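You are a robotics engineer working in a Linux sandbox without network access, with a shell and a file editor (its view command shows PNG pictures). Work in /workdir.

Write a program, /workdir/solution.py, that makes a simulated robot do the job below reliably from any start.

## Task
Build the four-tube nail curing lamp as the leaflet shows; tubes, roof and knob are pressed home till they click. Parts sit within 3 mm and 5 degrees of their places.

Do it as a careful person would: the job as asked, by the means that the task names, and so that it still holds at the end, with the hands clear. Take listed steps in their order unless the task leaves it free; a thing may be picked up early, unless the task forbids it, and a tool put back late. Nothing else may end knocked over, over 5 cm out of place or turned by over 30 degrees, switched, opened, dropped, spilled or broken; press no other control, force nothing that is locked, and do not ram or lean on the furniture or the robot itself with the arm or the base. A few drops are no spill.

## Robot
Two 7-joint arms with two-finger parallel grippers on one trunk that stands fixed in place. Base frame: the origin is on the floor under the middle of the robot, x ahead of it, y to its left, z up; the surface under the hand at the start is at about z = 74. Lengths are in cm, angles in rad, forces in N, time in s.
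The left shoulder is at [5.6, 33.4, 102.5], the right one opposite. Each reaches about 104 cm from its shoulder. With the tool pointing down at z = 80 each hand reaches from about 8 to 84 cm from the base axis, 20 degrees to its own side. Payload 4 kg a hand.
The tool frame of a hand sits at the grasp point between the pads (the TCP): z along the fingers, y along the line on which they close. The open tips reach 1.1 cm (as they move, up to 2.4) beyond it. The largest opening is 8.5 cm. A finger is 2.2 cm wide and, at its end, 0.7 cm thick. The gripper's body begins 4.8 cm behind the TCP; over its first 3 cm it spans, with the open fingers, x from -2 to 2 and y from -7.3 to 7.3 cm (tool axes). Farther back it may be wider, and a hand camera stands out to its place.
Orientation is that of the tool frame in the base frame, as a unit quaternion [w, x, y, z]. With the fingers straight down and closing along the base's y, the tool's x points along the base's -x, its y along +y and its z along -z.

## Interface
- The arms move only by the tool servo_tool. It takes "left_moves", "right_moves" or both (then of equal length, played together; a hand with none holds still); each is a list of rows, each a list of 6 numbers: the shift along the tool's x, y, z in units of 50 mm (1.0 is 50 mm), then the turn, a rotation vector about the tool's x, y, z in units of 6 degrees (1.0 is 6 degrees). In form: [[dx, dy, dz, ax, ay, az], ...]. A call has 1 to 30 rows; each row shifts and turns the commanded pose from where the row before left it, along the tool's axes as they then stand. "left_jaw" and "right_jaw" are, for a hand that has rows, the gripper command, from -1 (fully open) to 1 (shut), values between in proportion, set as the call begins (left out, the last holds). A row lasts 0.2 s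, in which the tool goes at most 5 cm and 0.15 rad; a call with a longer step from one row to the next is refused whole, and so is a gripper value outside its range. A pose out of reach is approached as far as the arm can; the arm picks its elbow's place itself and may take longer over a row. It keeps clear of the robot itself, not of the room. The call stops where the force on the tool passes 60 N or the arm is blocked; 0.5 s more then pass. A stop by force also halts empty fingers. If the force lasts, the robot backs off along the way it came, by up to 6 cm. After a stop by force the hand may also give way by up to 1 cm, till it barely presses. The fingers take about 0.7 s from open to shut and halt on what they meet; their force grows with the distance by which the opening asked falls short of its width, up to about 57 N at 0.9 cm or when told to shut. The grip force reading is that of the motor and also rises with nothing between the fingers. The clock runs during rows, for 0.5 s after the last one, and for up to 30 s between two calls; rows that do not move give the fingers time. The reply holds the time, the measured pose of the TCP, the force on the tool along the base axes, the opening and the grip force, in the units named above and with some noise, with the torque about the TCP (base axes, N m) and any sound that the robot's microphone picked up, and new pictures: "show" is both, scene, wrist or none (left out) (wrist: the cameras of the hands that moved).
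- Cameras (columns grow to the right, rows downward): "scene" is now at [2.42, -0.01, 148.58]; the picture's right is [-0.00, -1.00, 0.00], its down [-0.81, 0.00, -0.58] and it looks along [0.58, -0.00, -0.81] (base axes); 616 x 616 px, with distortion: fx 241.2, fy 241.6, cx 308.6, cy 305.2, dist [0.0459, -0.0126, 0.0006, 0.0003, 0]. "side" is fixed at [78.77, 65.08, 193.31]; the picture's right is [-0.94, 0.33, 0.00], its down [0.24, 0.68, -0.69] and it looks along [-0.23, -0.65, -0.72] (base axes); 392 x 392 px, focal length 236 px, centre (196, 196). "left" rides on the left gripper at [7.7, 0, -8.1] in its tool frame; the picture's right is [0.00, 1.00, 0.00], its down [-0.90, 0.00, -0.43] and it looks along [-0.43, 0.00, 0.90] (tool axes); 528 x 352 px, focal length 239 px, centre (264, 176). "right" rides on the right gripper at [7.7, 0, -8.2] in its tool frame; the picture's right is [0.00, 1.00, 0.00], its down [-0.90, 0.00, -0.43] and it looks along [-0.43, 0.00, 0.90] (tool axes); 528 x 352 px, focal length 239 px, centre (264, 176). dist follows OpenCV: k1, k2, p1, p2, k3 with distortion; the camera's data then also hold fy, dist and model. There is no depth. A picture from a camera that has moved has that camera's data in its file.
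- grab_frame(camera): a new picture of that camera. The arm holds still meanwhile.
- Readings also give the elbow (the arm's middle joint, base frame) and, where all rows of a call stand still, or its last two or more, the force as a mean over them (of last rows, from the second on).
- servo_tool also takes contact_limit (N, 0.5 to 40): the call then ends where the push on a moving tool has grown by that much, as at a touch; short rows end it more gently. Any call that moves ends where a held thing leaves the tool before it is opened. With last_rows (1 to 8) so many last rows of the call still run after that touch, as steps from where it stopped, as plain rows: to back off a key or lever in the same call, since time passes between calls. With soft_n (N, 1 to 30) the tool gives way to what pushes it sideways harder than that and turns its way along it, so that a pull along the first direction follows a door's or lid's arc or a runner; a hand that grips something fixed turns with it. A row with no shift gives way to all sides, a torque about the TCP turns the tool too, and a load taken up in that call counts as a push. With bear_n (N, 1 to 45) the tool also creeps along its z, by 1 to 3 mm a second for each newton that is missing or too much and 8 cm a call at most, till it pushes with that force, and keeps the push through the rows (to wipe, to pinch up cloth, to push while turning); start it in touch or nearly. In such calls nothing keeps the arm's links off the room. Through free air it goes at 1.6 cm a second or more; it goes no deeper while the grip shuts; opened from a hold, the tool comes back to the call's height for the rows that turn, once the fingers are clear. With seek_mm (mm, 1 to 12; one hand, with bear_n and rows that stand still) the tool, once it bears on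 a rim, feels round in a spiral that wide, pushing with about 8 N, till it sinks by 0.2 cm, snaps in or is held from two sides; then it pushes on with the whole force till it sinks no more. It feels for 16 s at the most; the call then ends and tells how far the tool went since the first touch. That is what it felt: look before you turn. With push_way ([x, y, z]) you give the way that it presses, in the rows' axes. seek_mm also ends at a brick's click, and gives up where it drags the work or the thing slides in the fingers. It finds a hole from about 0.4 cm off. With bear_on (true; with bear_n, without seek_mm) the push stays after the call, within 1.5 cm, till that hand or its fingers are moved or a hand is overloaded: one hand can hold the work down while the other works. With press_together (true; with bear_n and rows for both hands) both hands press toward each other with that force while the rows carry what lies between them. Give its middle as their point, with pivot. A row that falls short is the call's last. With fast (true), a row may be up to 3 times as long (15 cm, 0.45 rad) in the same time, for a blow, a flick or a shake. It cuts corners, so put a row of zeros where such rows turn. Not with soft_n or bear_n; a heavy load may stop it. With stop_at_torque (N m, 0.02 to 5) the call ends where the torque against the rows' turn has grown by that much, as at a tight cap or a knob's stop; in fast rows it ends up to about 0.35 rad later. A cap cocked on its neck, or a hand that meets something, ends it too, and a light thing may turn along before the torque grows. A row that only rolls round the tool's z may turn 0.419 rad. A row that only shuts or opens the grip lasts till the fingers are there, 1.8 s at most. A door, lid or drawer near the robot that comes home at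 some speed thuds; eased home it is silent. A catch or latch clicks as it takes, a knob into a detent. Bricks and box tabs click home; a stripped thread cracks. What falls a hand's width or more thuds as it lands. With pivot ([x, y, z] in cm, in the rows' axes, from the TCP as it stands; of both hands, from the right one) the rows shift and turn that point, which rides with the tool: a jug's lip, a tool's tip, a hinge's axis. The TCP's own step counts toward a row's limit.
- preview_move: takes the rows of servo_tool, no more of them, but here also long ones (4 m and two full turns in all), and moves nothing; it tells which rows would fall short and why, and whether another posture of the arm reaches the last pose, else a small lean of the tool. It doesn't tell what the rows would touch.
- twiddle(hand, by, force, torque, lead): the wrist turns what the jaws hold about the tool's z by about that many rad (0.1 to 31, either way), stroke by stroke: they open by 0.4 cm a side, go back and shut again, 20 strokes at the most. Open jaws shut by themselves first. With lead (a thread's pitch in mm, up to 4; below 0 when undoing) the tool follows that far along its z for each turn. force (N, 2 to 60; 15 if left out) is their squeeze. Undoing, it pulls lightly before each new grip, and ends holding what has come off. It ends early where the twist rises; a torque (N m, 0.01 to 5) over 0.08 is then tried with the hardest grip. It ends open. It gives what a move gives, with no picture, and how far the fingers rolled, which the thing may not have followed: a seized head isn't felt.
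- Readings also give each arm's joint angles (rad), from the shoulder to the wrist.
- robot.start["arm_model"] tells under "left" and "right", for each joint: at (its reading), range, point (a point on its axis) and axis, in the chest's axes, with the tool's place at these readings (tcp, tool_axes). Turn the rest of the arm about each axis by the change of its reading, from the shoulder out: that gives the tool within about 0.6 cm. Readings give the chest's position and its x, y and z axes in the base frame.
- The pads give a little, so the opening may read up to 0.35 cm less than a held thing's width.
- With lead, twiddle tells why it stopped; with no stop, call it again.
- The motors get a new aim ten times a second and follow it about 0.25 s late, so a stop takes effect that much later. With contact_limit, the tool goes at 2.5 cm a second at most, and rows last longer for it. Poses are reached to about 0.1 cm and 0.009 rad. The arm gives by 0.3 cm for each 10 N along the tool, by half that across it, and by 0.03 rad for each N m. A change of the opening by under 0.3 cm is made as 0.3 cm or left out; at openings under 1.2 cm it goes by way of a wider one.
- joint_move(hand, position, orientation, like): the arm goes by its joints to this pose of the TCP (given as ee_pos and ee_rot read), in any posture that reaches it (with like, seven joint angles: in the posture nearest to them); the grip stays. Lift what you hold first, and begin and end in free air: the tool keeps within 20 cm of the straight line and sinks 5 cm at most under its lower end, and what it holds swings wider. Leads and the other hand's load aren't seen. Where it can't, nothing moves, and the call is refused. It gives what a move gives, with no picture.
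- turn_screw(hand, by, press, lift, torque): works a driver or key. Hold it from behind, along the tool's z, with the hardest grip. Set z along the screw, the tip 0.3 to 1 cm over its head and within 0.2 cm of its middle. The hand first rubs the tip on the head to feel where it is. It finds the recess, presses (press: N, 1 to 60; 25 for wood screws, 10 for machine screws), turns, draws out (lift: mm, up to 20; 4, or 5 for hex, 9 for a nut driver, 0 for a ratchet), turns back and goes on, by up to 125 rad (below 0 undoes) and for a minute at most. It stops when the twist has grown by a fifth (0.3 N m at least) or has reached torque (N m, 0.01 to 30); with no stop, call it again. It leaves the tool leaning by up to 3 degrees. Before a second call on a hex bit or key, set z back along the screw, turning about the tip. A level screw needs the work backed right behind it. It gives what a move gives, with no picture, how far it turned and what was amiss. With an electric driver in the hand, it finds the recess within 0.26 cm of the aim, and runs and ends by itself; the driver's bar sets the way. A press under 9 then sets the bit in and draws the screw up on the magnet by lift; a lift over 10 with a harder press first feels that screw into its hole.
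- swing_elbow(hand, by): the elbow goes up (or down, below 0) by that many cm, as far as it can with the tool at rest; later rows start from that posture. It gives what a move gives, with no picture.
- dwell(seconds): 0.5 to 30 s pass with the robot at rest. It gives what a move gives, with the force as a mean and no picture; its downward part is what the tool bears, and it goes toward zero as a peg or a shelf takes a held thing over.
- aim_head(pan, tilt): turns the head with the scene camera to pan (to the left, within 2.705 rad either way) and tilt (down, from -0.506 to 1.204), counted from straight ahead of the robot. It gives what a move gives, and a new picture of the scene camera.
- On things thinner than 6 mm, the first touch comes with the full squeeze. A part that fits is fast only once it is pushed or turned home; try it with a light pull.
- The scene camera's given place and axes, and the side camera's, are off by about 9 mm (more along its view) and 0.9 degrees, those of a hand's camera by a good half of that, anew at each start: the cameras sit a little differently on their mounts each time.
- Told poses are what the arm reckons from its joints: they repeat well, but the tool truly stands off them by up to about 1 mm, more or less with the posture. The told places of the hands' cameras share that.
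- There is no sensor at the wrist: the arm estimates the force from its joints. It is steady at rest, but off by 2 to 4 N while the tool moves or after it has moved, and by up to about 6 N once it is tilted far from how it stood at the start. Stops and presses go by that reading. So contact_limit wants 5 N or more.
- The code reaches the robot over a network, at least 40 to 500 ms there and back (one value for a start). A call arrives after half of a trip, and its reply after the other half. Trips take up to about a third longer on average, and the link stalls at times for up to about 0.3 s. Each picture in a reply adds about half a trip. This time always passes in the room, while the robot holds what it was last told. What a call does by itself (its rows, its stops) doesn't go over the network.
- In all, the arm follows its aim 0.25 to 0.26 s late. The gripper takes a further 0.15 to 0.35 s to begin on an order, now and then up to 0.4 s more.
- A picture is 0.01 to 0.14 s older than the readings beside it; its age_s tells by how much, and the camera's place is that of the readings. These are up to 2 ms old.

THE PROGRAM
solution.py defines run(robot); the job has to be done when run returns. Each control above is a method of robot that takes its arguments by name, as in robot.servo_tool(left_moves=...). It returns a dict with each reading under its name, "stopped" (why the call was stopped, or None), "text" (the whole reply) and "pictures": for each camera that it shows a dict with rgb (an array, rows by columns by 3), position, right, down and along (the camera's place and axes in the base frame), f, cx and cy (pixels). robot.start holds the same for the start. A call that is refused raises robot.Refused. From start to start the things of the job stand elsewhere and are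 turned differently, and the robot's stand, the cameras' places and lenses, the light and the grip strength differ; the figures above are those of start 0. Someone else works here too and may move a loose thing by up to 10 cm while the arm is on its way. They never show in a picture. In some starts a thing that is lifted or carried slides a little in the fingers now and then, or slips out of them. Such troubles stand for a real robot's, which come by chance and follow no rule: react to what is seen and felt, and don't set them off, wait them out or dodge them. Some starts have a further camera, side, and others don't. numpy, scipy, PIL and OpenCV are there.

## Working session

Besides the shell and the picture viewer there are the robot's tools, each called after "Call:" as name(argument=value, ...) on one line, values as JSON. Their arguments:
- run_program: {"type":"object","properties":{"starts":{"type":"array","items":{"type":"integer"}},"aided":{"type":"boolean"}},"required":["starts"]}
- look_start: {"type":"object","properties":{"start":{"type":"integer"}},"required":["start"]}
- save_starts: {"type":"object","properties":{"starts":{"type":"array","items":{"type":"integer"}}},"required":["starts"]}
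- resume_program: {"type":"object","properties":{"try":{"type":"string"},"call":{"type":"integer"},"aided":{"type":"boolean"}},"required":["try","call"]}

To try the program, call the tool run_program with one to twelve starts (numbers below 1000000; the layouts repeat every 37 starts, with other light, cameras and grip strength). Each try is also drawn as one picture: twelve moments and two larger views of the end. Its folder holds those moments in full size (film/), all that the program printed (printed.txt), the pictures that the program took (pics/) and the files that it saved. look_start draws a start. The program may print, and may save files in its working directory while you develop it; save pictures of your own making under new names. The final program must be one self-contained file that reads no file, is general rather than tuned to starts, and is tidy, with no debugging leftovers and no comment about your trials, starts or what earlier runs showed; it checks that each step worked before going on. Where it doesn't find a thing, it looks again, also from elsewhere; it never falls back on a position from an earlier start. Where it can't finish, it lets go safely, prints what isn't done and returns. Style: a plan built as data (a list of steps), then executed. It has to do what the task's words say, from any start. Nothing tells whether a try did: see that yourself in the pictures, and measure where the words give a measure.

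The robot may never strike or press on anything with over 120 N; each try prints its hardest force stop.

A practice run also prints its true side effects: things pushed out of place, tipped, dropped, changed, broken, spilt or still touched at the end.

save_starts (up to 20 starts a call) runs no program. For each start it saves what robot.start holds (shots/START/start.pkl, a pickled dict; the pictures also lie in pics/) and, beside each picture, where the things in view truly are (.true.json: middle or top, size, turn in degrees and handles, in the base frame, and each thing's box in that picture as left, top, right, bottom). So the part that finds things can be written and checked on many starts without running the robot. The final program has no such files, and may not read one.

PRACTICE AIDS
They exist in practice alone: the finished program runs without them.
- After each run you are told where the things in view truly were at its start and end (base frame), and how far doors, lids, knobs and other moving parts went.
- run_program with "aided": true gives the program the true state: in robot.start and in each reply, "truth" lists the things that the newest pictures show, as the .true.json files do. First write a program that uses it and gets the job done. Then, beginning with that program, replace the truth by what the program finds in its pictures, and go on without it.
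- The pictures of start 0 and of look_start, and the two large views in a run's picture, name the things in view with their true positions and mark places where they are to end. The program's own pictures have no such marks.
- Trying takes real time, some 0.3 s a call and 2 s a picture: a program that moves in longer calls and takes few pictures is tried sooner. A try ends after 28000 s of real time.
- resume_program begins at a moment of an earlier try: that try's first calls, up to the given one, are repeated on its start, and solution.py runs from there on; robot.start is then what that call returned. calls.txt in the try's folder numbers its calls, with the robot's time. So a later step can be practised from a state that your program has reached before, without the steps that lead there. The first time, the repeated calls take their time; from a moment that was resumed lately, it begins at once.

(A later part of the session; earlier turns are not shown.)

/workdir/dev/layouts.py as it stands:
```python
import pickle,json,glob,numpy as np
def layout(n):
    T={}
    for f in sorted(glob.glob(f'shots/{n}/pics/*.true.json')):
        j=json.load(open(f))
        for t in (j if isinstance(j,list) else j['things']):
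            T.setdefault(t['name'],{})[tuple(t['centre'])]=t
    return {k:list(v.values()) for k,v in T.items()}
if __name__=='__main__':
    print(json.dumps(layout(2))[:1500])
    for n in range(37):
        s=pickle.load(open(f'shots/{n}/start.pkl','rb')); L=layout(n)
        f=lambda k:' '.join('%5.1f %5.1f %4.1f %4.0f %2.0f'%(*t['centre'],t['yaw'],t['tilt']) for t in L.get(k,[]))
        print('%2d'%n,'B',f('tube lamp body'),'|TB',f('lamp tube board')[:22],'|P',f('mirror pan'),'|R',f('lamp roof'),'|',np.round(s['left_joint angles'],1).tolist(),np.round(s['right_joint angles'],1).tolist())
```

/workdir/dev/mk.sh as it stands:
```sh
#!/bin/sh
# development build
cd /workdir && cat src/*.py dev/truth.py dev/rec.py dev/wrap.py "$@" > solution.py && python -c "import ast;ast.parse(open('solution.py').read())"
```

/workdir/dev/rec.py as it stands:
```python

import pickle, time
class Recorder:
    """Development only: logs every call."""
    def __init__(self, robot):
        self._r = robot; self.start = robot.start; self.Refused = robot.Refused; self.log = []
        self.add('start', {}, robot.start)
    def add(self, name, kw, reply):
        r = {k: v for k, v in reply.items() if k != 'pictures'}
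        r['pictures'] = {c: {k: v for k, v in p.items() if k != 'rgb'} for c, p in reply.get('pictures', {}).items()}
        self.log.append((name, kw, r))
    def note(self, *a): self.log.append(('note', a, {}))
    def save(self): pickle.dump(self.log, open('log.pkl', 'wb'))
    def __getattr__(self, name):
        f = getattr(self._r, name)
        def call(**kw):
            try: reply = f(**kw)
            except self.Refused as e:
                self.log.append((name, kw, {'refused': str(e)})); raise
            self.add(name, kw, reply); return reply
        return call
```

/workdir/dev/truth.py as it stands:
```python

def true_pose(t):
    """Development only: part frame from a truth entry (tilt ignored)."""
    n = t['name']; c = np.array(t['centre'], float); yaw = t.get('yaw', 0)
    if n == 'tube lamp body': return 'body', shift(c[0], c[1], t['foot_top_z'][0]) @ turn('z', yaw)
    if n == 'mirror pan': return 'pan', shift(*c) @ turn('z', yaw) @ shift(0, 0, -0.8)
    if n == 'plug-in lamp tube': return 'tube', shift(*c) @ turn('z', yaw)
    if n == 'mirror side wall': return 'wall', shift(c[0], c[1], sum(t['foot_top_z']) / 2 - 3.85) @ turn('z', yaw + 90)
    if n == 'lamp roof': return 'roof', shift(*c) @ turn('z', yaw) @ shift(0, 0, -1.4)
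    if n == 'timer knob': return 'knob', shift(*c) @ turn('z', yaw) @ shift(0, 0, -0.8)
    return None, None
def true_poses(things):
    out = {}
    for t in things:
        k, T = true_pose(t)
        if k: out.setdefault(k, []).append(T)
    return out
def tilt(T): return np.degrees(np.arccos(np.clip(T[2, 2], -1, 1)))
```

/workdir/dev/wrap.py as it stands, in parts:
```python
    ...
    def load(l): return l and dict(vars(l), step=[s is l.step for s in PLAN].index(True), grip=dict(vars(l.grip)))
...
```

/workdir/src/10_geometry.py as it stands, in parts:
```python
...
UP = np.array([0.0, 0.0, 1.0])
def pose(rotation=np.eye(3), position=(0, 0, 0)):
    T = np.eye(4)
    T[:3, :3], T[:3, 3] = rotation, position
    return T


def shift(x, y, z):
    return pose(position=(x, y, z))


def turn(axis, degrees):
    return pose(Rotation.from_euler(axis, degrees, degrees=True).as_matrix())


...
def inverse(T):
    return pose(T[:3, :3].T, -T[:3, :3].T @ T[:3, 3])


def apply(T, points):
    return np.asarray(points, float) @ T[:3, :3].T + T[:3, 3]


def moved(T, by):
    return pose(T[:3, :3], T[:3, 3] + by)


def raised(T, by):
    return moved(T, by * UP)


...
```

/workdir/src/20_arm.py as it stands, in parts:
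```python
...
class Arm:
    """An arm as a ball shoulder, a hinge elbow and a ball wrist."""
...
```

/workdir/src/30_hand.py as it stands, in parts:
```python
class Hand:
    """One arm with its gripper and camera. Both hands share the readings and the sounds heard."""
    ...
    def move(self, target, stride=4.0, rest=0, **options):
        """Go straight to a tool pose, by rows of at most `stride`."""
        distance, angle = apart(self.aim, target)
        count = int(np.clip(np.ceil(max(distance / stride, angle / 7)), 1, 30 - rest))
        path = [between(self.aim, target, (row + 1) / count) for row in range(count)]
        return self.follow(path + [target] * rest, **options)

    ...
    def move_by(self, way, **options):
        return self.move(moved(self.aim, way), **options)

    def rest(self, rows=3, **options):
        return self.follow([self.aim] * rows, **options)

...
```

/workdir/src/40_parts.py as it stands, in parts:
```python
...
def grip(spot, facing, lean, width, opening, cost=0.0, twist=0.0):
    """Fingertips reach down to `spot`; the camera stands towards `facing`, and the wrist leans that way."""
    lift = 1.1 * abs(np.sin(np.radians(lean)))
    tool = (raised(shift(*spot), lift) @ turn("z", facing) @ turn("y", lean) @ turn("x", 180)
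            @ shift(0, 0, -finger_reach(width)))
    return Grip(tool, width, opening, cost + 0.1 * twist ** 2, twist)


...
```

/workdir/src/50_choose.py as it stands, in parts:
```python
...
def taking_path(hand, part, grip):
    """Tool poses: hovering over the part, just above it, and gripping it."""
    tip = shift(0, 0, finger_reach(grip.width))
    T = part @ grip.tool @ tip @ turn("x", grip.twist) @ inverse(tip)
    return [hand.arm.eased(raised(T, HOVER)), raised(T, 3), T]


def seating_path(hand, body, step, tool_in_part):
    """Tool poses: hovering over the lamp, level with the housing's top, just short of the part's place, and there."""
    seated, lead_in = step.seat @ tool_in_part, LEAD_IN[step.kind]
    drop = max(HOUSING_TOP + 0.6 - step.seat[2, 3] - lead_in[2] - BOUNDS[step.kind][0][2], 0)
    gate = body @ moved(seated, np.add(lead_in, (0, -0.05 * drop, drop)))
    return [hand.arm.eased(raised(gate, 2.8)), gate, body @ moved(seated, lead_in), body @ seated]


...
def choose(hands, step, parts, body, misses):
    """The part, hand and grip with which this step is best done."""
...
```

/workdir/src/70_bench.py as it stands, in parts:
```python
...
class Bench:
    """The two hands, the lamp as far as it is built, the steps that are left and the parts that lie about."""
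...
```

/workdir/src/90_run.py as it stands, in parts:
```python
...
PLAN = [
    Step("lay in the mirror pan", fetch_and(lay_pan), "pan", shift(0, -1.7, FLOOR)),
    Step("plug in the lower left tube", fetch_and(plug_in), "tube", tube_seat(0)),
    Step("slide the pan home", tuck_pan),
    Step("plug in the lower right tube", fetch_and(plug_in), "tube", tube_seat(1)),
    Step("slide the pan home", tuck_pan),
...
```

Call:
resume_program(try="046_start1009", call=379, aided=true)

```text
start 1009: the program ran to its end; ended at 759 s after 14 calls; force stops 0; side effects: ul knob is still touched; ul body is still touched; picture: runs/047_start1009/film.png
truly, at the start (base frame, cm): tube lamp body middle [60.0, -8.0, 79.1], turned -90.0 degrees; mirror pan middle [50.6, -37.3, 76.3], turned -115.0 degrees; mirror side wall middle [71.0, 26.0, 78.6], turned -90.0 degrees; mirror side wall middle [76.0, 26.0, 78.6], turned -90.0 degrees; plug-in lamp tube middle [58.7, 32.0, 75.8], turned -90.0 degrees; plug-in lamp tube middle [58.7, 26.5, 75.8], turned -90.0 degrees; plug-in lamp tube middle [58.7, 21.0, 75.8], turned -90.0 degrees; plug-in lamp tube middle [58.7, 15.5, 75.8], turned -90.0 degrees; lamp roof middle [69.8, -36.4, 76.2], turned -92.0 degrees; timer knob middle [73.5, 12.5, 75.6], turned -90.0 degrees; lamp tube board middle [63.5, 21.5, 75.2], turned -90.0 degrees; lamp cover board middle [62.6, -36.1, 74.7], turned -92.0 degrees
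truly, at the end (base frame, cm): tube lamp body middle [59.6, -9.1, 79.1], turned -94.0 degrees; mirror pan middle [57.9, -9.0, 75.9], turned -94.0 degrees; mirror side wall middle [57.7, 2.2, 78.9], turned 176.0 degrees; mirror side wall middle [56.3, -20.2, 78.9], turned -4.0 degrees; plug-in lamp tube middle [58.6, -0.9, 79.2], turned -94.0 degrees; plug-in lamp tube middle [57.5, -17.1, 79.2], turned -94.0 degrees; plug-in lamp tube middle [58.2, -6.3, 81.2], turned -94.0 degrees; plug-in lamp tube middle [57.9, -11.7, 81.2], turned -94.0 degrees; lamp roof middle [57.5, -9.0, 83.4], turned -94.0 degrees; timer knob middle [68.3, -14.9, 84.0], turned -106.0 degrees; tube lamp leaflet middle [91.2, -5.1, 87.3], turned -85.0 degrees; lamp cover board middle [62.6, -36.1, 74.7], turned -92.0 degrees; lamp tube board middle [63.5, 21.5, 75.2], turned -90.0 degrees; purple towel middle [63.4, -66.7, 76.2], its own corners [[63.4, -59.2, 74.3], [51.9, -68.8, 74.9], [73.4, -73.3, 74.3], [60.9, -59.5, 79.7]], 29% lying open
start [66.88, -15.53, 87.12] z [ 0.16 -0.10 -0.98] y [-0.53 -0.85 -0.00] F [0.3, 0.0, 0.7] T [-0.03, 0.07, 0.0] 2.16 None  [('body', [59.8, -8.6, 79.1], -92.0, 0), ('knob', [67.3, -15.7, 85.1], -107.0, 4)]
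seek [67.52, -14.62, 85.99] z [ 0.15 -0.11 -0.98] y [-0.54 -0.84  0.01] F [0.7, -0.1, 0.3] T [0.04, 0.02, 0.05] 2.16 None stopped in row 3 (left hand): it sank and bears again, or is held from [('body', [59.6, -9.1, 79.1], -94.0, 0), ('knob', [67.9, -14.8, 84.0], -107.0, 1)]
20 [67.56, -14.65, 85.99] z [ 0.16 -0.11 -0.98] y [-0.54 -0.84  0.01] F [-6.8, 5.7, 20.0] T [0.17, 0.11, 0.03] 2.16 None  [('body', [59.6, -9.1, 79.1], -94.0, 0), ('knob', [68.0, -14.8, 84.0], -107.0, 1)]
28 [67.58, -14.63, 85.95] z [ 0.17 -0.12 -0.98] y [-0.54 -0.84  0.01] F [-10.0, 7.7, 28.3] T [0.1, 0.12, -0.03] 2.16 None  [('body', [59.6, -9.1, 79.1], -94.0, 0), ('knob', [68.0, -14.9, 84.0], -107.0, 0)]
36 [67.67, -14.62, 85.94] z [ 0.17 -0.13 -0.98] y [-0.54 -0.84  0.02] F [-11.9, 11.0, 36.2] T [-0.11, 0.34, -0.12] 2.16 None  [('body', [59.7, -9.1, 79.2], -94.0, 1), ('knob', [68.1, -14.9, 84.0], -107.0, 1)]
45 [67.83, -14.65, 85.94] z [ 0.17 -0.14 -0.98] y [-0.54 -0.84  0.03] F [-1.4, 0.5, 2.8] T [-0.1, 0.07, -0.13] 2.16 None stopped in row 7 (left hand): the arm was blocked (hand on something o [('body', [59.6, -9.1, 79.1], -94.0, 0), ('knob', [68.3, -14.9, 84.0], -106.0, 1)]
```

```bash
cd /workdir; cat dev/e_knob.py | head -40; python - <<'EOF'
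import glob,re
for d in sorted(glob.glob('/workdir/runs/0[234]*')):
    try: L=open(d+'/out.txt').read().splitlines()
    except OSError: continue
    for i,l in enumerate(L):
        if ' seek ' in l and 'STOP' in l or ' seek [' in l:
            prev=[p for p in L[:i] if 'relate knob' in p]
            if not prev: continue
            p=prev[-1]; dt=float(l.split()[1])-float(p.split()[1])
            m=re.search(r'ERR (\[.*?\]).*tilt (.*)',p)
            print(d[-12:],'%.1f'%dt,l.split('seek')[1][:22], 'ok' if 'sank' in l else l.split('STOP')[-1][:20], m.groups() if m else '')
EOF
```

```text
def _truth(robot, kind):
    th = next(r['truth'] for n, k, r in robot.log[::-1] if r.get('truth'))
    return [t for t in th if true_pose(t)[0] == kind]
def experiment(robot):
    b = restore(robot, '028_start57', 360); hand = b.carrier
    hand.other.look()
    for off in [(0,0),(0.15,0),(-0.15,0),(0,-0.15),(0.3,0.1),(-0.2,0.3),(0.3,0.35),(-0.2,-0.1),(0.07,0.45),(0.4,-0.1),(0.07,0.11),(0,0.2)]:
        o = np.array([*off, 0])
        hand.move(placing(b, hand, o + 1.5 * UP), stride=0.5, rest=1)
        hand.aim = hand.tool
        hand.move(placing(b, hand, o + 0.95 * UP), stride=0.2)
        s0 = shortfall(b, hand); t0 = hand.readings['t']
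        r = hand.follow([hand.aim] * 3, bear_n=10, seek_mm=4, push_way=(hand.aim[:3, :3].T @ -UP).tolist())
        trace('seek', np.array(off), s0, shortfall(b, hand), round(hand.readings['t'] - t0, 1), hand.force @ b.body[:3, :3], [(t['centre'], t['yaw'], t['tilt']) for t in _truth(robot, 'body') + _truth(robot, 'knob')], r.get('heard'), str(r['stopped']))
        print(r['text'][-330:], file=_S['out'])
        hand.aim = hand.tool
        hand.move_by(1.6 * UP, stride=0.3, rest=1)
        hand.aim = hand.tool
/034_start41 4.9  [ 0.00  0.20  0.10] S ok ('[-0.02  0.15 -0.11]', '1.1/0')
/034_start51 10.3  [-0.06  0.21  0.17] S ok ('[-0.03 -0.04 -0.04]', '1.5/0')
/034_start86 5.5  [-0.02  0.02  0.10] S ok ('[ 0.00 -0.03  0.06]', '0.1/1')
/034_start99 6.0  [ 0.02  0.11  0.18] S ok ('[ 0.04  0.01  0.02]', '0.2/0')
036_start186 9.0  [ 0.06 -0.13  0.21] S ok ('[ 0.04 -0.01 -0.01]', '0.2/2')
038_start194 11.5  [-0.07 -0.22  0.12] S ok ('[-0.02 -0.05  0.08]', '2.4/0')
038_start195 9.2  [-0.00 -0.05  0.19] S ok ('[-0.01  0.02 -0.06]', '0.2/0')
038_start196 8.8  [ 0.01 -0.01  0.26] S ok ('[-0.02 -0.05  0.02]', '0.1/3')
038_start200 9.9  [-0.03 -0.05  0.20] S ok ('[-0.03  0.05  0.01]', '0.1/1')
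038_start201 10.8  [ 0.03  0.09  0.23] S ok ('[-0.02 -0.05  0.09]', '0.3/3')
039_start198 8.2  [-0.03  0.02  0.19] S ok ('[ 0.01  0.03 -0.00]', '0.1/2')
039_start202 9.3  [-0.00 -0.03  0.18] S ok ('[-0.03  0.03 -0.03]', '0.2/3')
039_start203 4.3  [ 0.00  0.12  0.18] S ok ('[-0.05  0.08  0.04]', '0.2/1')
039_start206 9.7  [-0.03 -0.01  0.27] S ok ('[-0.02  0.04  0.02]', '0.1/2')
039_start207 6.4  [-0.05  0.05  0.18] S ok ('[ 0.08 -0.04  0.01]', '0.1/0')
039_start211 8.7  [-0.00 -0.07  0.23] S ok ('[ 0.08 -0.03  0.07]', '0.3/2')
040_start213 8.5  [ 0.08 -0.08  0.17] S ok ('[ 0.08 -0.05  0.00]', '0.1/3')
040_start214 8.2  [-0.00  0.18  0.11] S ok ('[ 0.05  0.06 -0.12]', '0.2/3')
040_start215 19.9  [ 0.46 -0.05  0.12]   374 839.3 seek [ 0.4 ('[ 0.04 -0.05  0.00]', '0.2/0')
040_start216 7.2  [ 0.07  0.19  0.02] S ok ('[-0.03 -0.17 -0.17]', '0.1/1')
040_start217 8.8  [ 0.06  0.05  0.23] S ok ('[ 0.06  0.05  0.12]', '0.2/3')
040_start219 5.3  [ 0.02  0.01  0.24] S ok ('[ 0.02 -0.04 -0.05]', '0.2/8')
040_start222 6.6  [ 0.03  0.13 -0.05] S ok ('[-0.02 -0.03 -0.04]', '0.3/2')
042_start211 9.8  [ 0.05  0.05  0.26] S ok ('[ 0.04 -0.04  0.09]', '0.1/2')
042_start214 10.5  [ 0.00  0.18  0.10] S ok ('[ 0.15 -0.03 -0.05]', '0.1/3')
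042_start217 9.4  [ 0.07  0.03  0.18] S ok ('[ 0.08  0.00  0.06]', '0.2/2')
042_start221 19.8  [ 0.50 -0.20  0.18]   388 850.4 seek [ 0.5 ('[ 0.00  0.06  0.05]', '0.2/2')
043_start214 10.0  [ 0.06  0.13  0.13] S ok ('[ 0.12 -0.10 -0.04]', '0.0/0')
045_start221 8.4  [-0.04 -0.03  0.15] S ok ('[ 0.06  0.01  0.03]', '0.2/3')
```

```bash
cd /workdir; cat > dev/x8.py <<'EOF'

def experiment(robot):
    st = pickle.load(open('/workdir/runs/042_start214/log.pkl', 'rb'))[0][2]
    for s in ('left', 'right'): st['pictures'][s]['rgb'] = np.zeros((352, 528, 3), np.uint8)
    now = dict(robot.start); robot.start = st; b = Bench(robot, PLAN); h = b.hands[1]; h.readings.update(now); h.aim = home = h.tool
    def say(tag):
        things = {t["name"][-4:]: t for t in robot.grab_frame(camera="left")["truth"]}
        B = shift(*things["body"]["centre"][:2], 74) @ turn("z", things["body"]["yaw"])
        k = apply(inverse(B), things["knob"]["centre"]) - (7, 7.75, 10)
        print(tag, (h.tool - home)[:3, 3], "F", h.force, "knob", k, things["knob"]["tilt"], "body", things["body"]["centre"][:2], things["body"]["yaw"], (h.readings.get("stopped") or "")[30:60], h.clicked or "")
    say("start")
    for off in ((0, 0), (0, -0.15), (0.15, -0.15), (-0.15, -0.15), (0, -0.3), (0, 0.15), (0.3, -0.15), (-0.3, -0.15), (0, -0.5)):
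        at = moved(home, (*off, 0))
        h.move(raised(at, 0.4), stride=0.5, rest=1)
        h.move(raised(at, -0.45), stride=0.2)
        h.move(raised(at, -1.25), stride=0.15, contact_limit=6)
        say(off)
        h.move(raised(at, 0.4), stride=0.3)
EOF
sh dev/mk.sh dev/x8.py
```

```text
(no output)
```

Call:
resume_program(try="046_start1009", call=379, aided=true)

```text
start 1009: the program ran to its end; ended at 798 s after 49 calls; force stops 0; side effects: ul knob is still touched; picture: runs/048_start1009/film.png
truly, at the start (base frame, cm): tube lamp body middle [60.0, -8.0, 79.1], turned -90.0 degrees; mirror pan middle [50.6, -37.3, 76.3], turned -115.0 degrees; mirror side wall middle [71.0, 26.0, 78.6], turned -90.0 degrees; mirror side wall middle [76.0, 26.0, 78.6], turned -90.0 degrees; plug-in lamp tube middle [58.7, 32.0, 75.8], turned -90.0 degrees; plug-in lamp tube middle [58.7, 26.5, 75.8], turned -90.0 degrees; plug-in lamp tube middle [58.7, 21.0, 75.8], turned -90.0 degrees; plug-in lamp tube middle [58.7, 15.5, 75.8], turned -90.0 degrees; lamp roof middle [69.8, -36.4, 76.2], turned -92.0 degrees; timer knob middle [73.5, 12.5, 75.6], turned -90.0 degrees; lamp tube board middle [63.5, 21.5, 75.2], turned -90.0 degrees; lamp cover board middle [62.6, -36.1, 74.7], turned -92.0 degrees
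truly, at the end (base frame, cm): tube lamp body middle [59.8, -8.6, 79.1], turned -92.0 degrees; mirror pan middle [58.1, -8.6, 75.9], turned -92.0 degrees; mirror side wall middle [57.6, 2.7, 78.9], turned 178.0 degrees; mirror side wall middle [56.9, -19.8, 78.9], turned -2.0 degrees; plug-in lamp tube middle [58.5, -0.5, 79.2], turned -92.0 degrees; plug-in lamp tube middle [58.0, -16.7, 79.2], turned -92.0 degrees; lamp roof middle [57.7, -8.5, 83.4], turned -92.0 degrees; timer knob middle [67.2, -16.1, 85.8], turned -106.0 degrees; lamp cover board middle [62.6, -36.1, 74.7], turned -92.0 degrees; tube lamp leaflet middle [91.2, -5.1, 87.3], turned -85.0 degrees; lamp tube board middle [63.5, 21.5, 75.2], turned -90.0 degrees; purple towel middle [63.4, -66.7, 76.2], its own corners [[63.4, -59.2, 74.3], [51.9, -68.8, 74.9], [73.4, -73.3, 74.3], [60.9, -59.5, 79.7]], 29% lying open
start [ 0.00  0.00  0.00] F [ 0.30  0.00  0.70] knob [-0.17 -0.01  1.10] 4 body [59.8, -8.6] -92.0  
(0, 0) [ 0.05 -0.03 -0.11] F [ 0.60 -0.50  0.20] knob [-0.07 -0.00  1.00] 4 body [59.8, -8.6] -92.0 the force on the tool changed  
(0, -0.15) [-0.01 -0.17 -0.12] F [-1.20  1.10  2.40] knob [ 0.03  0.00  1.00] 4 body [59.8, -8.6] -92.0 the force on the tool changed  
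(0.15, -0.15) [ 0.15 -0.10 -0.92] F [-0.70 -0.30 -0.30] knob [ 0.03  0.10  0.20] 4 body [59.8, -8.6] -92.0  
(-0.15, -0.15) [-0.21 -0.12 -0.10] F [-0.20 -0.40  1.20] knob [ 0.04 -0.20  1.00] 4 body [59.8, -8.6] -92.0 the force on the tool changed  
(0, -0.3) [-0.01 -0.29 -0.10] F [-0.20  0.80 -0.60] knob [ 0.13  0.00  1.00] 4 body [59.8, -8.6] -92.0 the force on the tool changed  
(0, 0.15) [ 0.03  0.16 -0.10] F [-1.10 -0.30  0.60] knob [-0.27 -0.01  1.00] 4 body [59.8, -8.6] -92.0 the force on the tool changed  
(0.3, -0.15) [ 0.19 -0.11 -0.26] F [-0.30  0.80  1.40] knob [-0.07  0.20  0.90] 4 body [59.8, -8.6] -92.0 the force on the tool changed  
(-0.3, -0.15) [-0.35 -0.10 -0.12] F [-0.50 -0.30  0.70] knob [-0.06 -0.30  1.00] 3 body [59.8, -8.6] -92.0 the force on the tool changed  
(0, -0.5) [-0.08 -0.44 -0.13] F [-1.20 -0.90  1.50] knob [ 0.34 -0.09  1.00] 3 body [59.8, -8.6] -92.0 the force on the tool changed
```

```bash
cd /workdir; cat > dev/x8.py <<'EOF'

def experiment(robot):
    st = pickle.load(open('/workdir/runs/042_start214/log.pkl', 'rb'))[0][2]
    for s in ('left', 'right'): st['pictures'][s]['rgb'] = np.zeros((352, 528, 3), np.uint8)
    now = dict(robot.start); robot.start = st; b = Bench(robot, PLAN); h = b.hands[1]; h.readings.update(now); h.aim = home = h.tool
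    def state():
        things = {t["name"][-4:]: t for t in robot.grab_frame(camera="left")["truth"] + robot.grab_frame(camera="right")["truth"]}
        B = shift(*things["body"]["centre"][:2], 74) @ turn("z", things["body"]["yaw"])
        return np.array(things["knob"]["centre"]) - apply(B, (7, 7.75, 10)), things
    for off in ((-0.05, 0.15), (0.2, 0.1), (-0.2, -0.15), (0.1, -0.3)):
        for mm in (2.5, 3.5, 5):
            k, things = state()
            h.move_by(-k + (*off, 1.5), stride=0.5, rest=1)
            h.move_by(-0.4 * UP, stride=0.3); t0, at = h.readings["t"], h.tool
            h.rest(bear_n=10, seek_mm=mm, push_way=(h.aim[:3, :3].T @ -UP).tolist()); dt = h.readings["t"] - t0
            h.aim = moved(h.aim, (h.tool - h.aim)[:3, 3])
            k, things = state()
            print(off, mm, "%.1fs" % dt, "went", (h.tool - at)[:3, 3], "knob", k, things["knob"]["tilt"], things["body"]["centre"][:2], things["body"]["yaw"], (h.readings.get("stopped") or "")[30:50], h.clicked or "")
            h.move_by((1.6 - k[2]) * UP, stride=0.3, rest=1)
EOF
sh dev/mk.sh dev/x8.py
```

```text
(no output)
```

Call:
resume_program(try="046_start1009", call=379, aided=true)

```text
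start 1009: the program ran to its end; ended at 883 s after 99 calls; force stops 0; side effects: ul knob is still touched; picture: runs/049_start1009/film.png
truly, at the start (base frame, cm): tube lamp body middle [60.0, -8.0, 79.1], turned -90.0 degrees; mirror pan middle [50.6, -37.3, 76.3], turned -115.0 degrees; mirror side wall middle [71.0, 26.0, 78.6], turned -90.0 degrees; mirror side wall middle [76.0, 26.0, 78.6], turned -90.0 degrees; plug-in lamp tube middle [58.7, 32.0, 75.8], turned -90.0 degrees; plug-in lamp tube middle [58.7, 26.5, 75.8], turned -90.0 degrees; plug-in lamp tube middle [58.7, 21.0, 75.8], turned -90.0 degrees; plug-in lamp tube middle [58.7, 15.5, 75.8], turned -90.0 degrees; lamp roof middle [69.8, -36.4, 76.2], turned -92.0 degrees; timer knob middle [73.5, 12.5, 75.6], turned -90.0 degrees; lamp tube board middle [63.5, 21.5, 75.2], turned -90.0 degrees; lamp cover board middle [62.6, -36.1, 74.7], turned -92.0 degrees
truly, at the end (base frame, cm): tube lamp body middle [58.4, -10.1, 79.1], turned -98.0 degrees; mirror pan middle [56.7, -9.8, 75.9], turned -98.0 degrees; mirror side wall middle [57.4, 1.1, 78.9], turned 172.0 degrees; mirror side wall middle [54.2, -20.8, 78.9], turned -8.0 degrees; plug-in lamp tube middle [58.0, -1.8, 79.2], turned -98.0 degrees; plug-in lamp tube middle [55.7, -17.9, 79.2], turned -98.0 degrees; lamp roof middle [56.3, -9.8, 83.4], turned -98.0 degrees; timer knob middle [65.1, -18.0, 85.6], turned -97.0 degrees; lamp cover board middle [62.4, -37.0, 74.7], turned -93.0 degrees; tube lamp leaflet middle [91.2, -5.1, 87.3], turned -85.0 degrees; lamp tube board middle [63.5, 21.5, 75.2], turned -90.0 degrees; purple towel middle [63.4, -66.7, 76.2], its own corners [[63.4, -59.2, 74.3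], [51.9, -68.8, 74.9], [73.4, -73.3, 74.3], [60.9, -59.5, 79.7]], 29% lying open
(-0.05, 0.15) 2.5 4.9s went [-0.59 -0.28 -1.26] knob [ 1.50  2.01  0.10] 4 [58.4, -10.1] -98.0 it sank and bears ag 
(-0.05, 0.15) 3.5 7.4s went [-0.18 -0.21 -1.11] knob [-0.00  0.01  0.20] 4 [58.4, -10.1] -98.0 it sank and bears ag 
(-0.05, 0.15) 5 6.9s went [-0.13 -0.14 -0.67] knob [-0.10  0.01  0.50] 12 [58.4, -10.1] -98.0 it sank and bears ag 
(0.2, 0.1) 2.5 6.6s went [-0.30 -0.18 -0.62] knob [-0.10  0.01  0.50] 11 [58.4, -10.1] -98.0 it sank and bears ag 
(0.2, 0.1) 3.5 6.3s went [-0.28 -0.19 -0.71] knob [-0.10  0.01  0.40] 9 [58.4, -10.1] -98.0 it sank and bears ag 
(0.2, 0.1) 5 6.6s went [-0.24 -0.19 -0.86] knob [-0.10  0.01  0.20] 7 [58.4, -10.1] -98.0 it sank and bears ag 
(-0.2, -0.15) 2.5 8.8s went [ 0.15  0.23 -0.89] knob [-0.00  0.01  0.20] 7 [58.4, -10.1] -98.0 it sank and bears ag 
(-0.2, -0.15) 3.5 10.4s went [ 0.20  0.06 -0.87] knob [-0.00 -0.09  0.20] 1 [58.4, -10.1] -98.0 it sank and bears ag 
(-0.2, -0.15) 5 4.9s went [ 0.22  0.09 -0.89] knob [-0.00  0.01  0.20] 1 [58.4, -10.1] -98.0 it sank and bears ag 
(0.1, -0.3) 2.5 7.6s went [-0.05  0.25 -0.95] knob [-0.00  0.01  0.20] 0 [58.4, -10.1] -98.0 it sank and bears ag 
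(0.1, -0.3) 3.5 6.8s went [ 0.00  0.41 -0.80] knob [ 0.10  0.01  0.20] 1 [58.4, -10.1] -98.0 it sank and bears ag 
(0.1, -0.3) 5 7.7s went [-0.01  0.37 -0.91] knob [-0.00  0.01  0.20] 1 [58.4, -10.1] -98.0 it sank and bears ag
```

```bash
cd /workdir; cat > dev/x8.py <<'EOF'

def experiment(robot):
    st = pickle.load(open('/workdir/runs/042_start214/log.pkl', 'rb'))[0][2]
    for s in ('left', 'right'): st['pictures'][s]['rgb'] = np.zeros((352, 528, 3), np.uint8)
    now = dict(robot.start); robot.start = st; b = Bench(robot, PLAN); h = b.hands[1]; h.readings.update(now); h.aim = home = h.tool
    def state():
        things = {t["name"][-4:]: t for t in robot.grab_frame(camera="left")["truth"]}
        print(things["knob"]["centre"], things["knob"]["tilt"], things["body"]["centre"][:2], things["body"]["yaw"], h.clicked)
    for y in np.arange(-0.4, 0.11, 0.07):
        row = []
        for x in np.arange(-0.06, 0.44, 0.07):
            at = moved(home, (x, y, 0))
            h.move(raised(at, 0.3), stride=0.5, rest=1)
            h.move(raised(at, -0.45), stride=0.2)
            if (h.tool - home)[2, 3] < -0.3: h.move(raised(at, -1.25), stride=0.15, contact_limit=6)
            row.append("%5.2f" % (h.tool - home)[2, 3])
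            h.move(raised(at, 0.3), stride=0.4)
        print("%5.2f:" % y, *row, end="  "); state()
EOF
sh dev/mk.sh dev/x8.py
```

```text
(no output)
```

Call:
resume_program(try="046_start1009", call=379, aided=true)

```text
start 1009: the program ran to its end; ended at 971 s after 203 calls; force stops 0; side effects: ul knob is still touched; picture: runs/050_start1009/film.png
truly, at the start (base frame, cm): tube lamp body middle [60.0, -8.0, 79.1], turned -90.0 degrees; mirror pan middle [50.6, -37.3, 76.3], turned -115.0 degrees; mirror side wall middle [71.0, 26.0, 78.6], turned -90.0 degrees; mirror side wall middle [76.0, 26.0, 78.6], turned -90.0 degrees; plug-in lamp tube middle [58.7, 32.0, 75.8], turned -90.0 degrees; plug-in lamp tube middle [58.7, 26.5, 75.8], turned -90.0 degrees; plug-in lamp tube middle [58.7, 21.0, 75.8], turned -90.0 degrees; plug-in lamp tube middle [58.7, 15.5, 75.8], turned -90.0 degrees; lamp roof middle [69.8, -36.4, 76.2], turned -92.0 degrees; timer knob middle [73.5, 12.5, 75.6], turned -90.0 degrees; lamp tube board middle [63.5, 21.5, 75.2], turned -90.0 degrees; lamp cover board middle [62.6, -36.1, 74.7], turned -92.0 degrees
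truly, at the end (base frame, cm): tube lamp body middle [59.8, -8.6, 79.1], turned -92.0 degrees; mirror pan middle [58.1, -8.6, 75.9], turned -92.0 degrees; mirror side wall middle [57.6, 2.7, 78.9], turned 178.0 degrees; mirror side wall middle [56.9, -19.8, 78.9], turned -2.0 degrees; plug-in lamp tube middle [58.5, -0.5, 79.2], turned -92.0 degrees; plug-in lamp tube middle [58.0, -16.7, 79.2], turned -92.0 degrees; lamp roof middle [57.7, -8.6, 83.4], turned -92.0 degrees; timer knob middle [66.6, -14.2, 86.3], turned -97.0 degrees; lamp cover board middle [62.6, -36.1, 74.7], turned -92.0 degrees; tube lamp leaflet middle [91.2, -5.1, 87.3], turned -85.0 degrees; lamp tube board middle [63.5, 21.5, 75.2], turned -90.0 degrees; purple towel middle [63.4, -66.7, 76.2], its own corners [[63.4, -59.2, 74.3], [51.9, -68.8, 74.9], [73.4, -73.3, 74.3], [60.9, -59.5, 79.7]], 29% lying open
-0.40: -0.10 -0.10 -0.10 -0.10 -0.12 -0.11 -0.12 -0.14  [67.6, -15.5, 85.4] 3 [59.8, -8.6] -92.0 False
-0.33: -0.09 -0.11 -0.12 -0.11 -0.13 -0.15 -0.14 -0.15  [67.5, -15.4, 85.5] 3 [59.8, -8.6] -92.0 False
-0.26: -0.14 -0.13 -0.14 -0.15 -0.15 -0.15 -0.17 -0.16  [67.3, -15.2, 85.6] 2 [59.8, -8.6] -92.0 False
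-0.19: -0.14 -0.19 -0.18 -0.15 -0.16 -0.17 -0.15 -0.16  [67.1, -15.0, 85.7] 0 [59.8, -8.6] -92.0 False
-0.12: -0.12 -0.13 -0.09 -0.07 -0.06 -0.09  0.00  0.02  [67.0, -14.8, 86.0] 0 [59.8, -8.6] -92.0 False
-0.05:  0.07 -0.01  0.10  0.06  0.12  0.16  0.06  0.16  [66.9, -14.6, 86.1] 0 [59.8, -8.6] -92.0 False
 0.02:  0.20  0.27  0.22  0.18  0.17  0.18  0.20  0.27  [66.7, -14.4, 86.2] 0 [59.8, -8.6] -92.0 False
 0.09:  0.31  0.30  0.31  0.33  0.35  0.34  0.39  0.36  [66.6, -14.2, 86.3] 0 [59.8, -8.6] -92.0 False
```

```bash
cd /workdir; python - <<'EOF'
exec(open('/workdir/dev/lib.py').read())
log=pickle.load(open('runs/050_start1009/log.pkl','rb')); st=pickle.load(open('runs/042_start214/log.pkl','rb'))[0][2]
A=Arm(st['arm_model']['left'],np.array(log[0][2]['chest position'])); print(A.range.T,A.upper,A.fore,A.palm)
tool=lambda r,s:pose(Rotation.from_quat(np.roll(r[s+'_ee_rot'],-1)).as_matrix(),r[s+'_ee_pos'])
L=[(n,k,r) for n,k,r in log if 'left_ee_pos' in r]
for i in [0,1,2,3,4,5,6,7,8,9,10,11,12,40,41,42,43,44,45,46,47,150,151,152,153,154,155,-1]:
    n,k,r=L[i]; T=tool(r,'left'); w=T[:3,3]-A.palm*T[:3,2]
    print(i,T[:3,3],T[:3,2],'slack %.2f'%(A.upper+A.fore-np.linalg.norm(w-A.shoulder)),np.array(r['left_joint angles']),(r.get('stopped') or '')[30:50],[l for l in r['text'].split('\n') if not l.startswith(('t:','left','right','chest','head','stopped'))][:1])
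EOF
```

```text
[[-3.05 -2.20 -3.05  0.03 -3.05 -2.04 -3.05]
 [ 3.05  2.20  3.05  2.53  3.05  2.04  3.05]] 42.078582878519356 31.437805073673914 30.95000571643284
0 [ 66.88 -15.53  87.12] [ 0.16 -0.10 -0.98] slack 0.02 [ 0.68  1.35 -0.34  0.04  0.36  1.56 -0.13]  []
1 [ 66.88 -15.56  87.18] [ 0.17 -0.10 -0.98] slack 0.07 [ 0.68  1.35 -0.34  0.04  0.36  1.55 -0.13]  []
2 [ 66.82 -15.55  87.02] [ 0.17 -0.10 -0.98] slack 0.22 [ 0.66  1.31 -0.35  0.15  0.37  1.49 -0.16]  []
3 [ 66.85 -15.53  87.15] [ 0.17 -0.10 -0.98] slack 0.12 [ 0.67  1.33 -0.35  0.09  0.37  1.53 -0.14]  []
4 [ 66.91 -15.52  87.19] [ 0.17 -0.10 -0.98] slack 0.07 [ 0.67  1.34 -0.35  0.06  0.37  1.54 -0.14]  []
5 [ 66.89 -15.54  87.02] [ 0.17 -0.10 -0.98] slack 0.23 [ 0.66  1.32 -0.35  0.13  0.37  1.50 -0.15]  []
6 [ 66.91 -15.54  87.23] [ 0.17 -0.10 -0.98] slack 0.05 [ 0.67  1.34 -0.35  0.07  0.37  1.54 -0.14]  []
7 [ 66.95 -15.46  87.20] [ 0.17 -0.10 -0.98] slack 0.08 [ 0.67  1.34 -0.35  0.07  0.37  1.54 -0.14]  []
8 [ 66.92 -15.47  87.02] [ 0.17 -0.10 -0.98] slack 0.19 [ 0.66  1.32 -0.35  0.13  0.37  1.50 -0.15]  []
9 [ 66.94 -15.48  87.24] [ 0.16 -0.10 -0.98] slack -0.01 [ 0.68  1.35 -0.35  0.04  0.37  1.56 -0.13]  []
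10 [ 66.94 -15.48  87.23] [ 0.17 -0.10 -0.98] slack 0.07 [ 0.68  1.35 -0.35  0.04  0.37  1.56 -0.13]  []
11 [ 67.04 -15.47  87.02] [ 0.17 -0.10 -0.98] slack 0.15 [ 0.67  1.33 -0.31  0.11  0.33  1.51 -0.14]  []
12 [ 67.01 -15.47  87.24] [ 0.17 -0.10 -0.98] slack 0.07 [ 0.68  1.36 -0.31  0.03  0.33  1.56 -0.13]  []
40 [ 66.97 -15.27  87.42] [ 0.17 -0.10 -0.98] slack 0.14 [ 0.67  1.32 -0.19  0.09  0.21  1.53 -0.13]  []
41 [ 67.00 -15.24  86.97] [ 0.17 -0.10 -0.98] slack 0.28 [ 0.66  1.31 -0.19  0.15  0.21  1.49 -0.14]  []
42 [ 66.93 -15.26  87.39] [ 0.16 -0.10 -0.98] slack 0.10 [ 0.67  1.32 -0.19  0.10  0.21  1.53 -0.13]  []
43 [ 67.08 -15.24  87.48] [ 0.17 -0.10 -0.98] slack 0.06 [ 0.67  1.35 -0.19  0.04  0.21  1.56 -0.12]  []
44 [ 67.08 -15.25  86.98] [ 0.17 -0.11 -0.98] slack 0.23 [ 0.67  1.31 -0.19  0.14  0.21  1.50 -0.14]  []
45 [ 67.01 -15.27  87.48] [ 0.17 -0.10 -0.98] slack 0.07 [ 0.67  1.33 -0.19  0.07  0.21  1.54 -0.13]  []
46 [ 67.07 -15.17  87.47] [ 0.16 -0.10 -0.98] slack 0.03 [ 0.67  1.35 -0.18  0.04  0.21  1.56 -0.12]  []
47 [ 67.12 -15.25  86.97] [ 0.16 -0.10 -0.98] slack 0.15 [ 0.66  1.32 -0.21  0.13  0.23  1.50 -0.13]  []
150 [ 66.03 -14.35  88.02] [ 0.16 -0.10 -0.98] slack 1.20 [ 0.65  1.20 -0.17  0.36  0.18  1.39 -0.16]  []
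151 [ 66.02 -14.37  88.06] [ 0.17 -0.10 -0.98] slack 1.27 [ 0.65  1.20 -0.17  0.37  0.18  1.39 -0.16]  []
152 [ 66.05 -14.38  87.34] [ 0.17 -0.10 -0.98] slack 1.40 [ 0.65  1.20 -0.17  0.38  0.18  1.37 -0.16]  []
153 [ 66.05 -14.37  88.09] [ 0.17 -0.10 -0.98] slack 1.24 [ 0.65  1.20 -0.17  0.36  0.18  1.40 -0.15]  []
154 [ 66.06 -14.37  88.06] [ 0.17 -0.10 -0.98] slack 1.24 [ 0.65  1.20 -0.17  0.36  0.18  1.39 -0.15]  []
155 [ 66.13 -14.30  87.30] [ 0.17 -0.10 -0.98] slack 1.39 [ 0.65  1.20 -0.17  0.38  0.18  1.37 -0.16]  []
-1 [ 66.21 -14.08  88.27] [ 0.16 -0.10 -0.98] slack 1.18 [ 0.65  1.20 -0.16  0.36  0.17  1.40 -0.15]  []
```

```bash
cd /workdir; cat dev/plan_all.py dev/layouts.py
```

```text
exec(open('/workdir/dev/lib.py').read())
class Rb: pass
kinds=sys.argv[1].split(',')
for n in (map(int,sys.argv[2:]) if sys.argv[2:] else range(37)):
    rb=Rb(); rb.start=pickle.load(open(f'shots/{n}/start.pkl','rb')); rd=dict(rb.start)
    L,R=Hand(rb,'left',rd,[]),Hand(rb,'right',rd,[]); L.other,R.other=R,L
    W=true_poses([t for v in layout(n).values() for t in v]); body=W['body'][0]
    out=[]; t0=time.time()
    for st in PLAN:
        if st.kind not in kinds: continue
        if not W.get(st.kind): out.append('?'); continue
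        try: ch=choose([L,R],st,W[st.kind],body)
        except Trouble: out.append(st.kind[0]+':NONE'); continue
        W[st.kind]=[T for T in W[st.kind] if T is not ch.part]
        lean=np.degrees(np.arcsin(ch.grip.tool[2,0])); s='%s:%s%.0f%s=%.1f'%(st.kind[0],ch.hand.name[0],-lean,'/%d'%ch.grip.twist if ch.grip.twist else '',ch.cost)
        if st.kind=='tube':
            path=seating_path(ch.hand,body,st,ch.grip.tool); q=ch.hand.arm.posture_for(path)[1]
            c,p,q=best_brace(ch.hand.other,brace_options(ch.hand.other,body,st),swept_balls(ch.hand,path,q)); T=inverse(body)@p[2]
            s+='[%.1f x%.0f f%.0f s%.0f]'%(c,T[0,3]-st.seat[0,3],np.degrees(np.arcsin(T[2,0])),np.degrees(np.arcsin(T[0,2])))
        out.append(s)
    print(n,'%.0f %.0f %.0f'%(body[0,3],body[1,3],heading(body[:,0])),' '.join(out),'%.0fs'%(time.time()-t0),flush=True)
import pickle,json,glob,numpy as np
def layout(n):
    T={}
    for f in sorted(glob.glob(f'shots/{n}/pics/*.true.json')):
        j=json.load(open(f))
        for t in (j if isinstance(j,list) else j['things']):
            T.setdefault(t['name'],{})[tuple(t['centre'])]=t
    return {k:list(v.values()) for k,v in T.items()}
if __name__=='__main__':
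    print(json.dumps(layout(2))[:1500])
    for n in range(37):
        s=pickle.load(open(f'shots/{n}/start.pkl','rb')); L=layout(n)
        f=lambda k:' '.join('%5.1f %5.1f %4.1f %4.0f %2.0f'%(*t['centre'],t['yaw'],t['tilt']) for t in L.get(k,[]))
        print('%2d'%n,'B',f('tube lamp body'),'|TB',f('lamp tube board')[:22],'|P',f('mirror pan'),'|R',f('lamp roof'),'|',np.round(s['left_joint angles'],1).tolist(),np.round(s['right_joint angles'],1).tolist())
```

```bash
cd /workdir; cat > dev/slack.py <<'EOF'
exec(open('/workdir/dev/lib.py').read())
class Rb: pass
kinds=sys.argv[1].split(',')
for n in (map(int,sys.argv[2:]) if sys.argv[2:] else range(37)):
    rb=Rb(); rb.start=pickle.load(open(f'shots/{n}/start.pkl','rb')); rd=dict(rb.start)
    L,R=Hand(rb,'left',rd,[]),Hand(rb,'right',rd,[]); L.other,R.other=R,L
    W=true_poses([t for v in layout(n).values() for t in v]); body=W['body'][0]; out=[]
    for st in PLAN:
        if st.kind not in kinds: continue
        if not W.get(st.kind): continue
        try: ch=choose([L,R],st,W[st.kind],body,[])
        except Trouble: out.append(st.kind[0]+':NONE'); continue
        W[st.kind]=[T for T in W[st.kind] if T is not ch.part]; A=ch.hand.arm
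        sl=lambda P:min(A.upper+A.fore-np.linalg.norm(T[:3,3]-A.palm*T[:3,2]-A.shoulder) for T in P)
        a,b=sl(taking_path(ch.hand,ch.part,ch.grip)),sl(seating_path(ch.hand,body,st,ch.spin@ch.grip.tool))
        if min(a,b)<2.2: out.append('%s:%s%.0f take %.1f seat %.1f'%(st.kind,ch.hand.name[0],-np.degrees(np.arcsin(ch.grip.tool[2,0])),a,b))
    if out: print(n,' | '.join(out),flush=True)
EOF
timeout 560 python dev/slack.py pan,wall,roof,knob,tube
```

```text
1 wall:l-10 take 2.1 seat 10.7 | knob:l-0 take 4.2 seat 1.6
3 wall:l-10 take 0.6 seat 4.1
6 wall:l-0 take 2.0 seat 3.4
8 wall:l-10 take 2.1 seat 1.6 | knob:l-15 take 9.8 seat 2.2
10 wall:l-10 take 2.1 seat 1.6 | knob:l-15 take 9.8 seat 2.2
12 tube:l20 take 19.5 seat 2.2 | wall:l-10 take 1.6 seat 10.8 | wall:l-20 take 0.3 seat 2.3
13 wall:l-10 take 2.2 seat 1.6 | knob:l-15 take 9.8 seat 2.2
18 wall:l-10 take 2.1 seat 10.7 | knob:l-0 take 4.2 seat 1.6
19 wall:l-10 take 1.6 seat 20.4
23 tube:l20 take 20.0 seat 2.2 | wall:l-0 take 1.7 seat 6.0 | wall:l-20 take 0.8 seat 2.3
24 tube:l20 take 20.0 seat 2.2 | wall:l-0 take 1.8 seat 6.0 | wall:l-20 take 0.8 seat 2.3
25 wall:l25 take 2.5 seat 1.6 | wall:l-10 take 1.9 seat 10.6
28 wall:l-0 take 2.0 seat 18.5
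29 wall:l-10 take 2.0 seat 4.3 | knob:l10 take 8.2 seat 1.9
31 tube:l20 take 29.6 seat 2.0
32 wall:l-10 take 2.1 seat 1.6 | knob:l-15 take 9.8 seat 2.2
33 tube:l20 take 20.0 seat 2.2 | wall:l-0 take 1.8 seat 6.0 | wall:l-20 take 0.8 seat 2.3
35 tube:l20 take 20.0 seat 2.2 | wall:l-0 take 1.7 seat 6.0 | wall:l-20 take 0.8 seat 2.3
```

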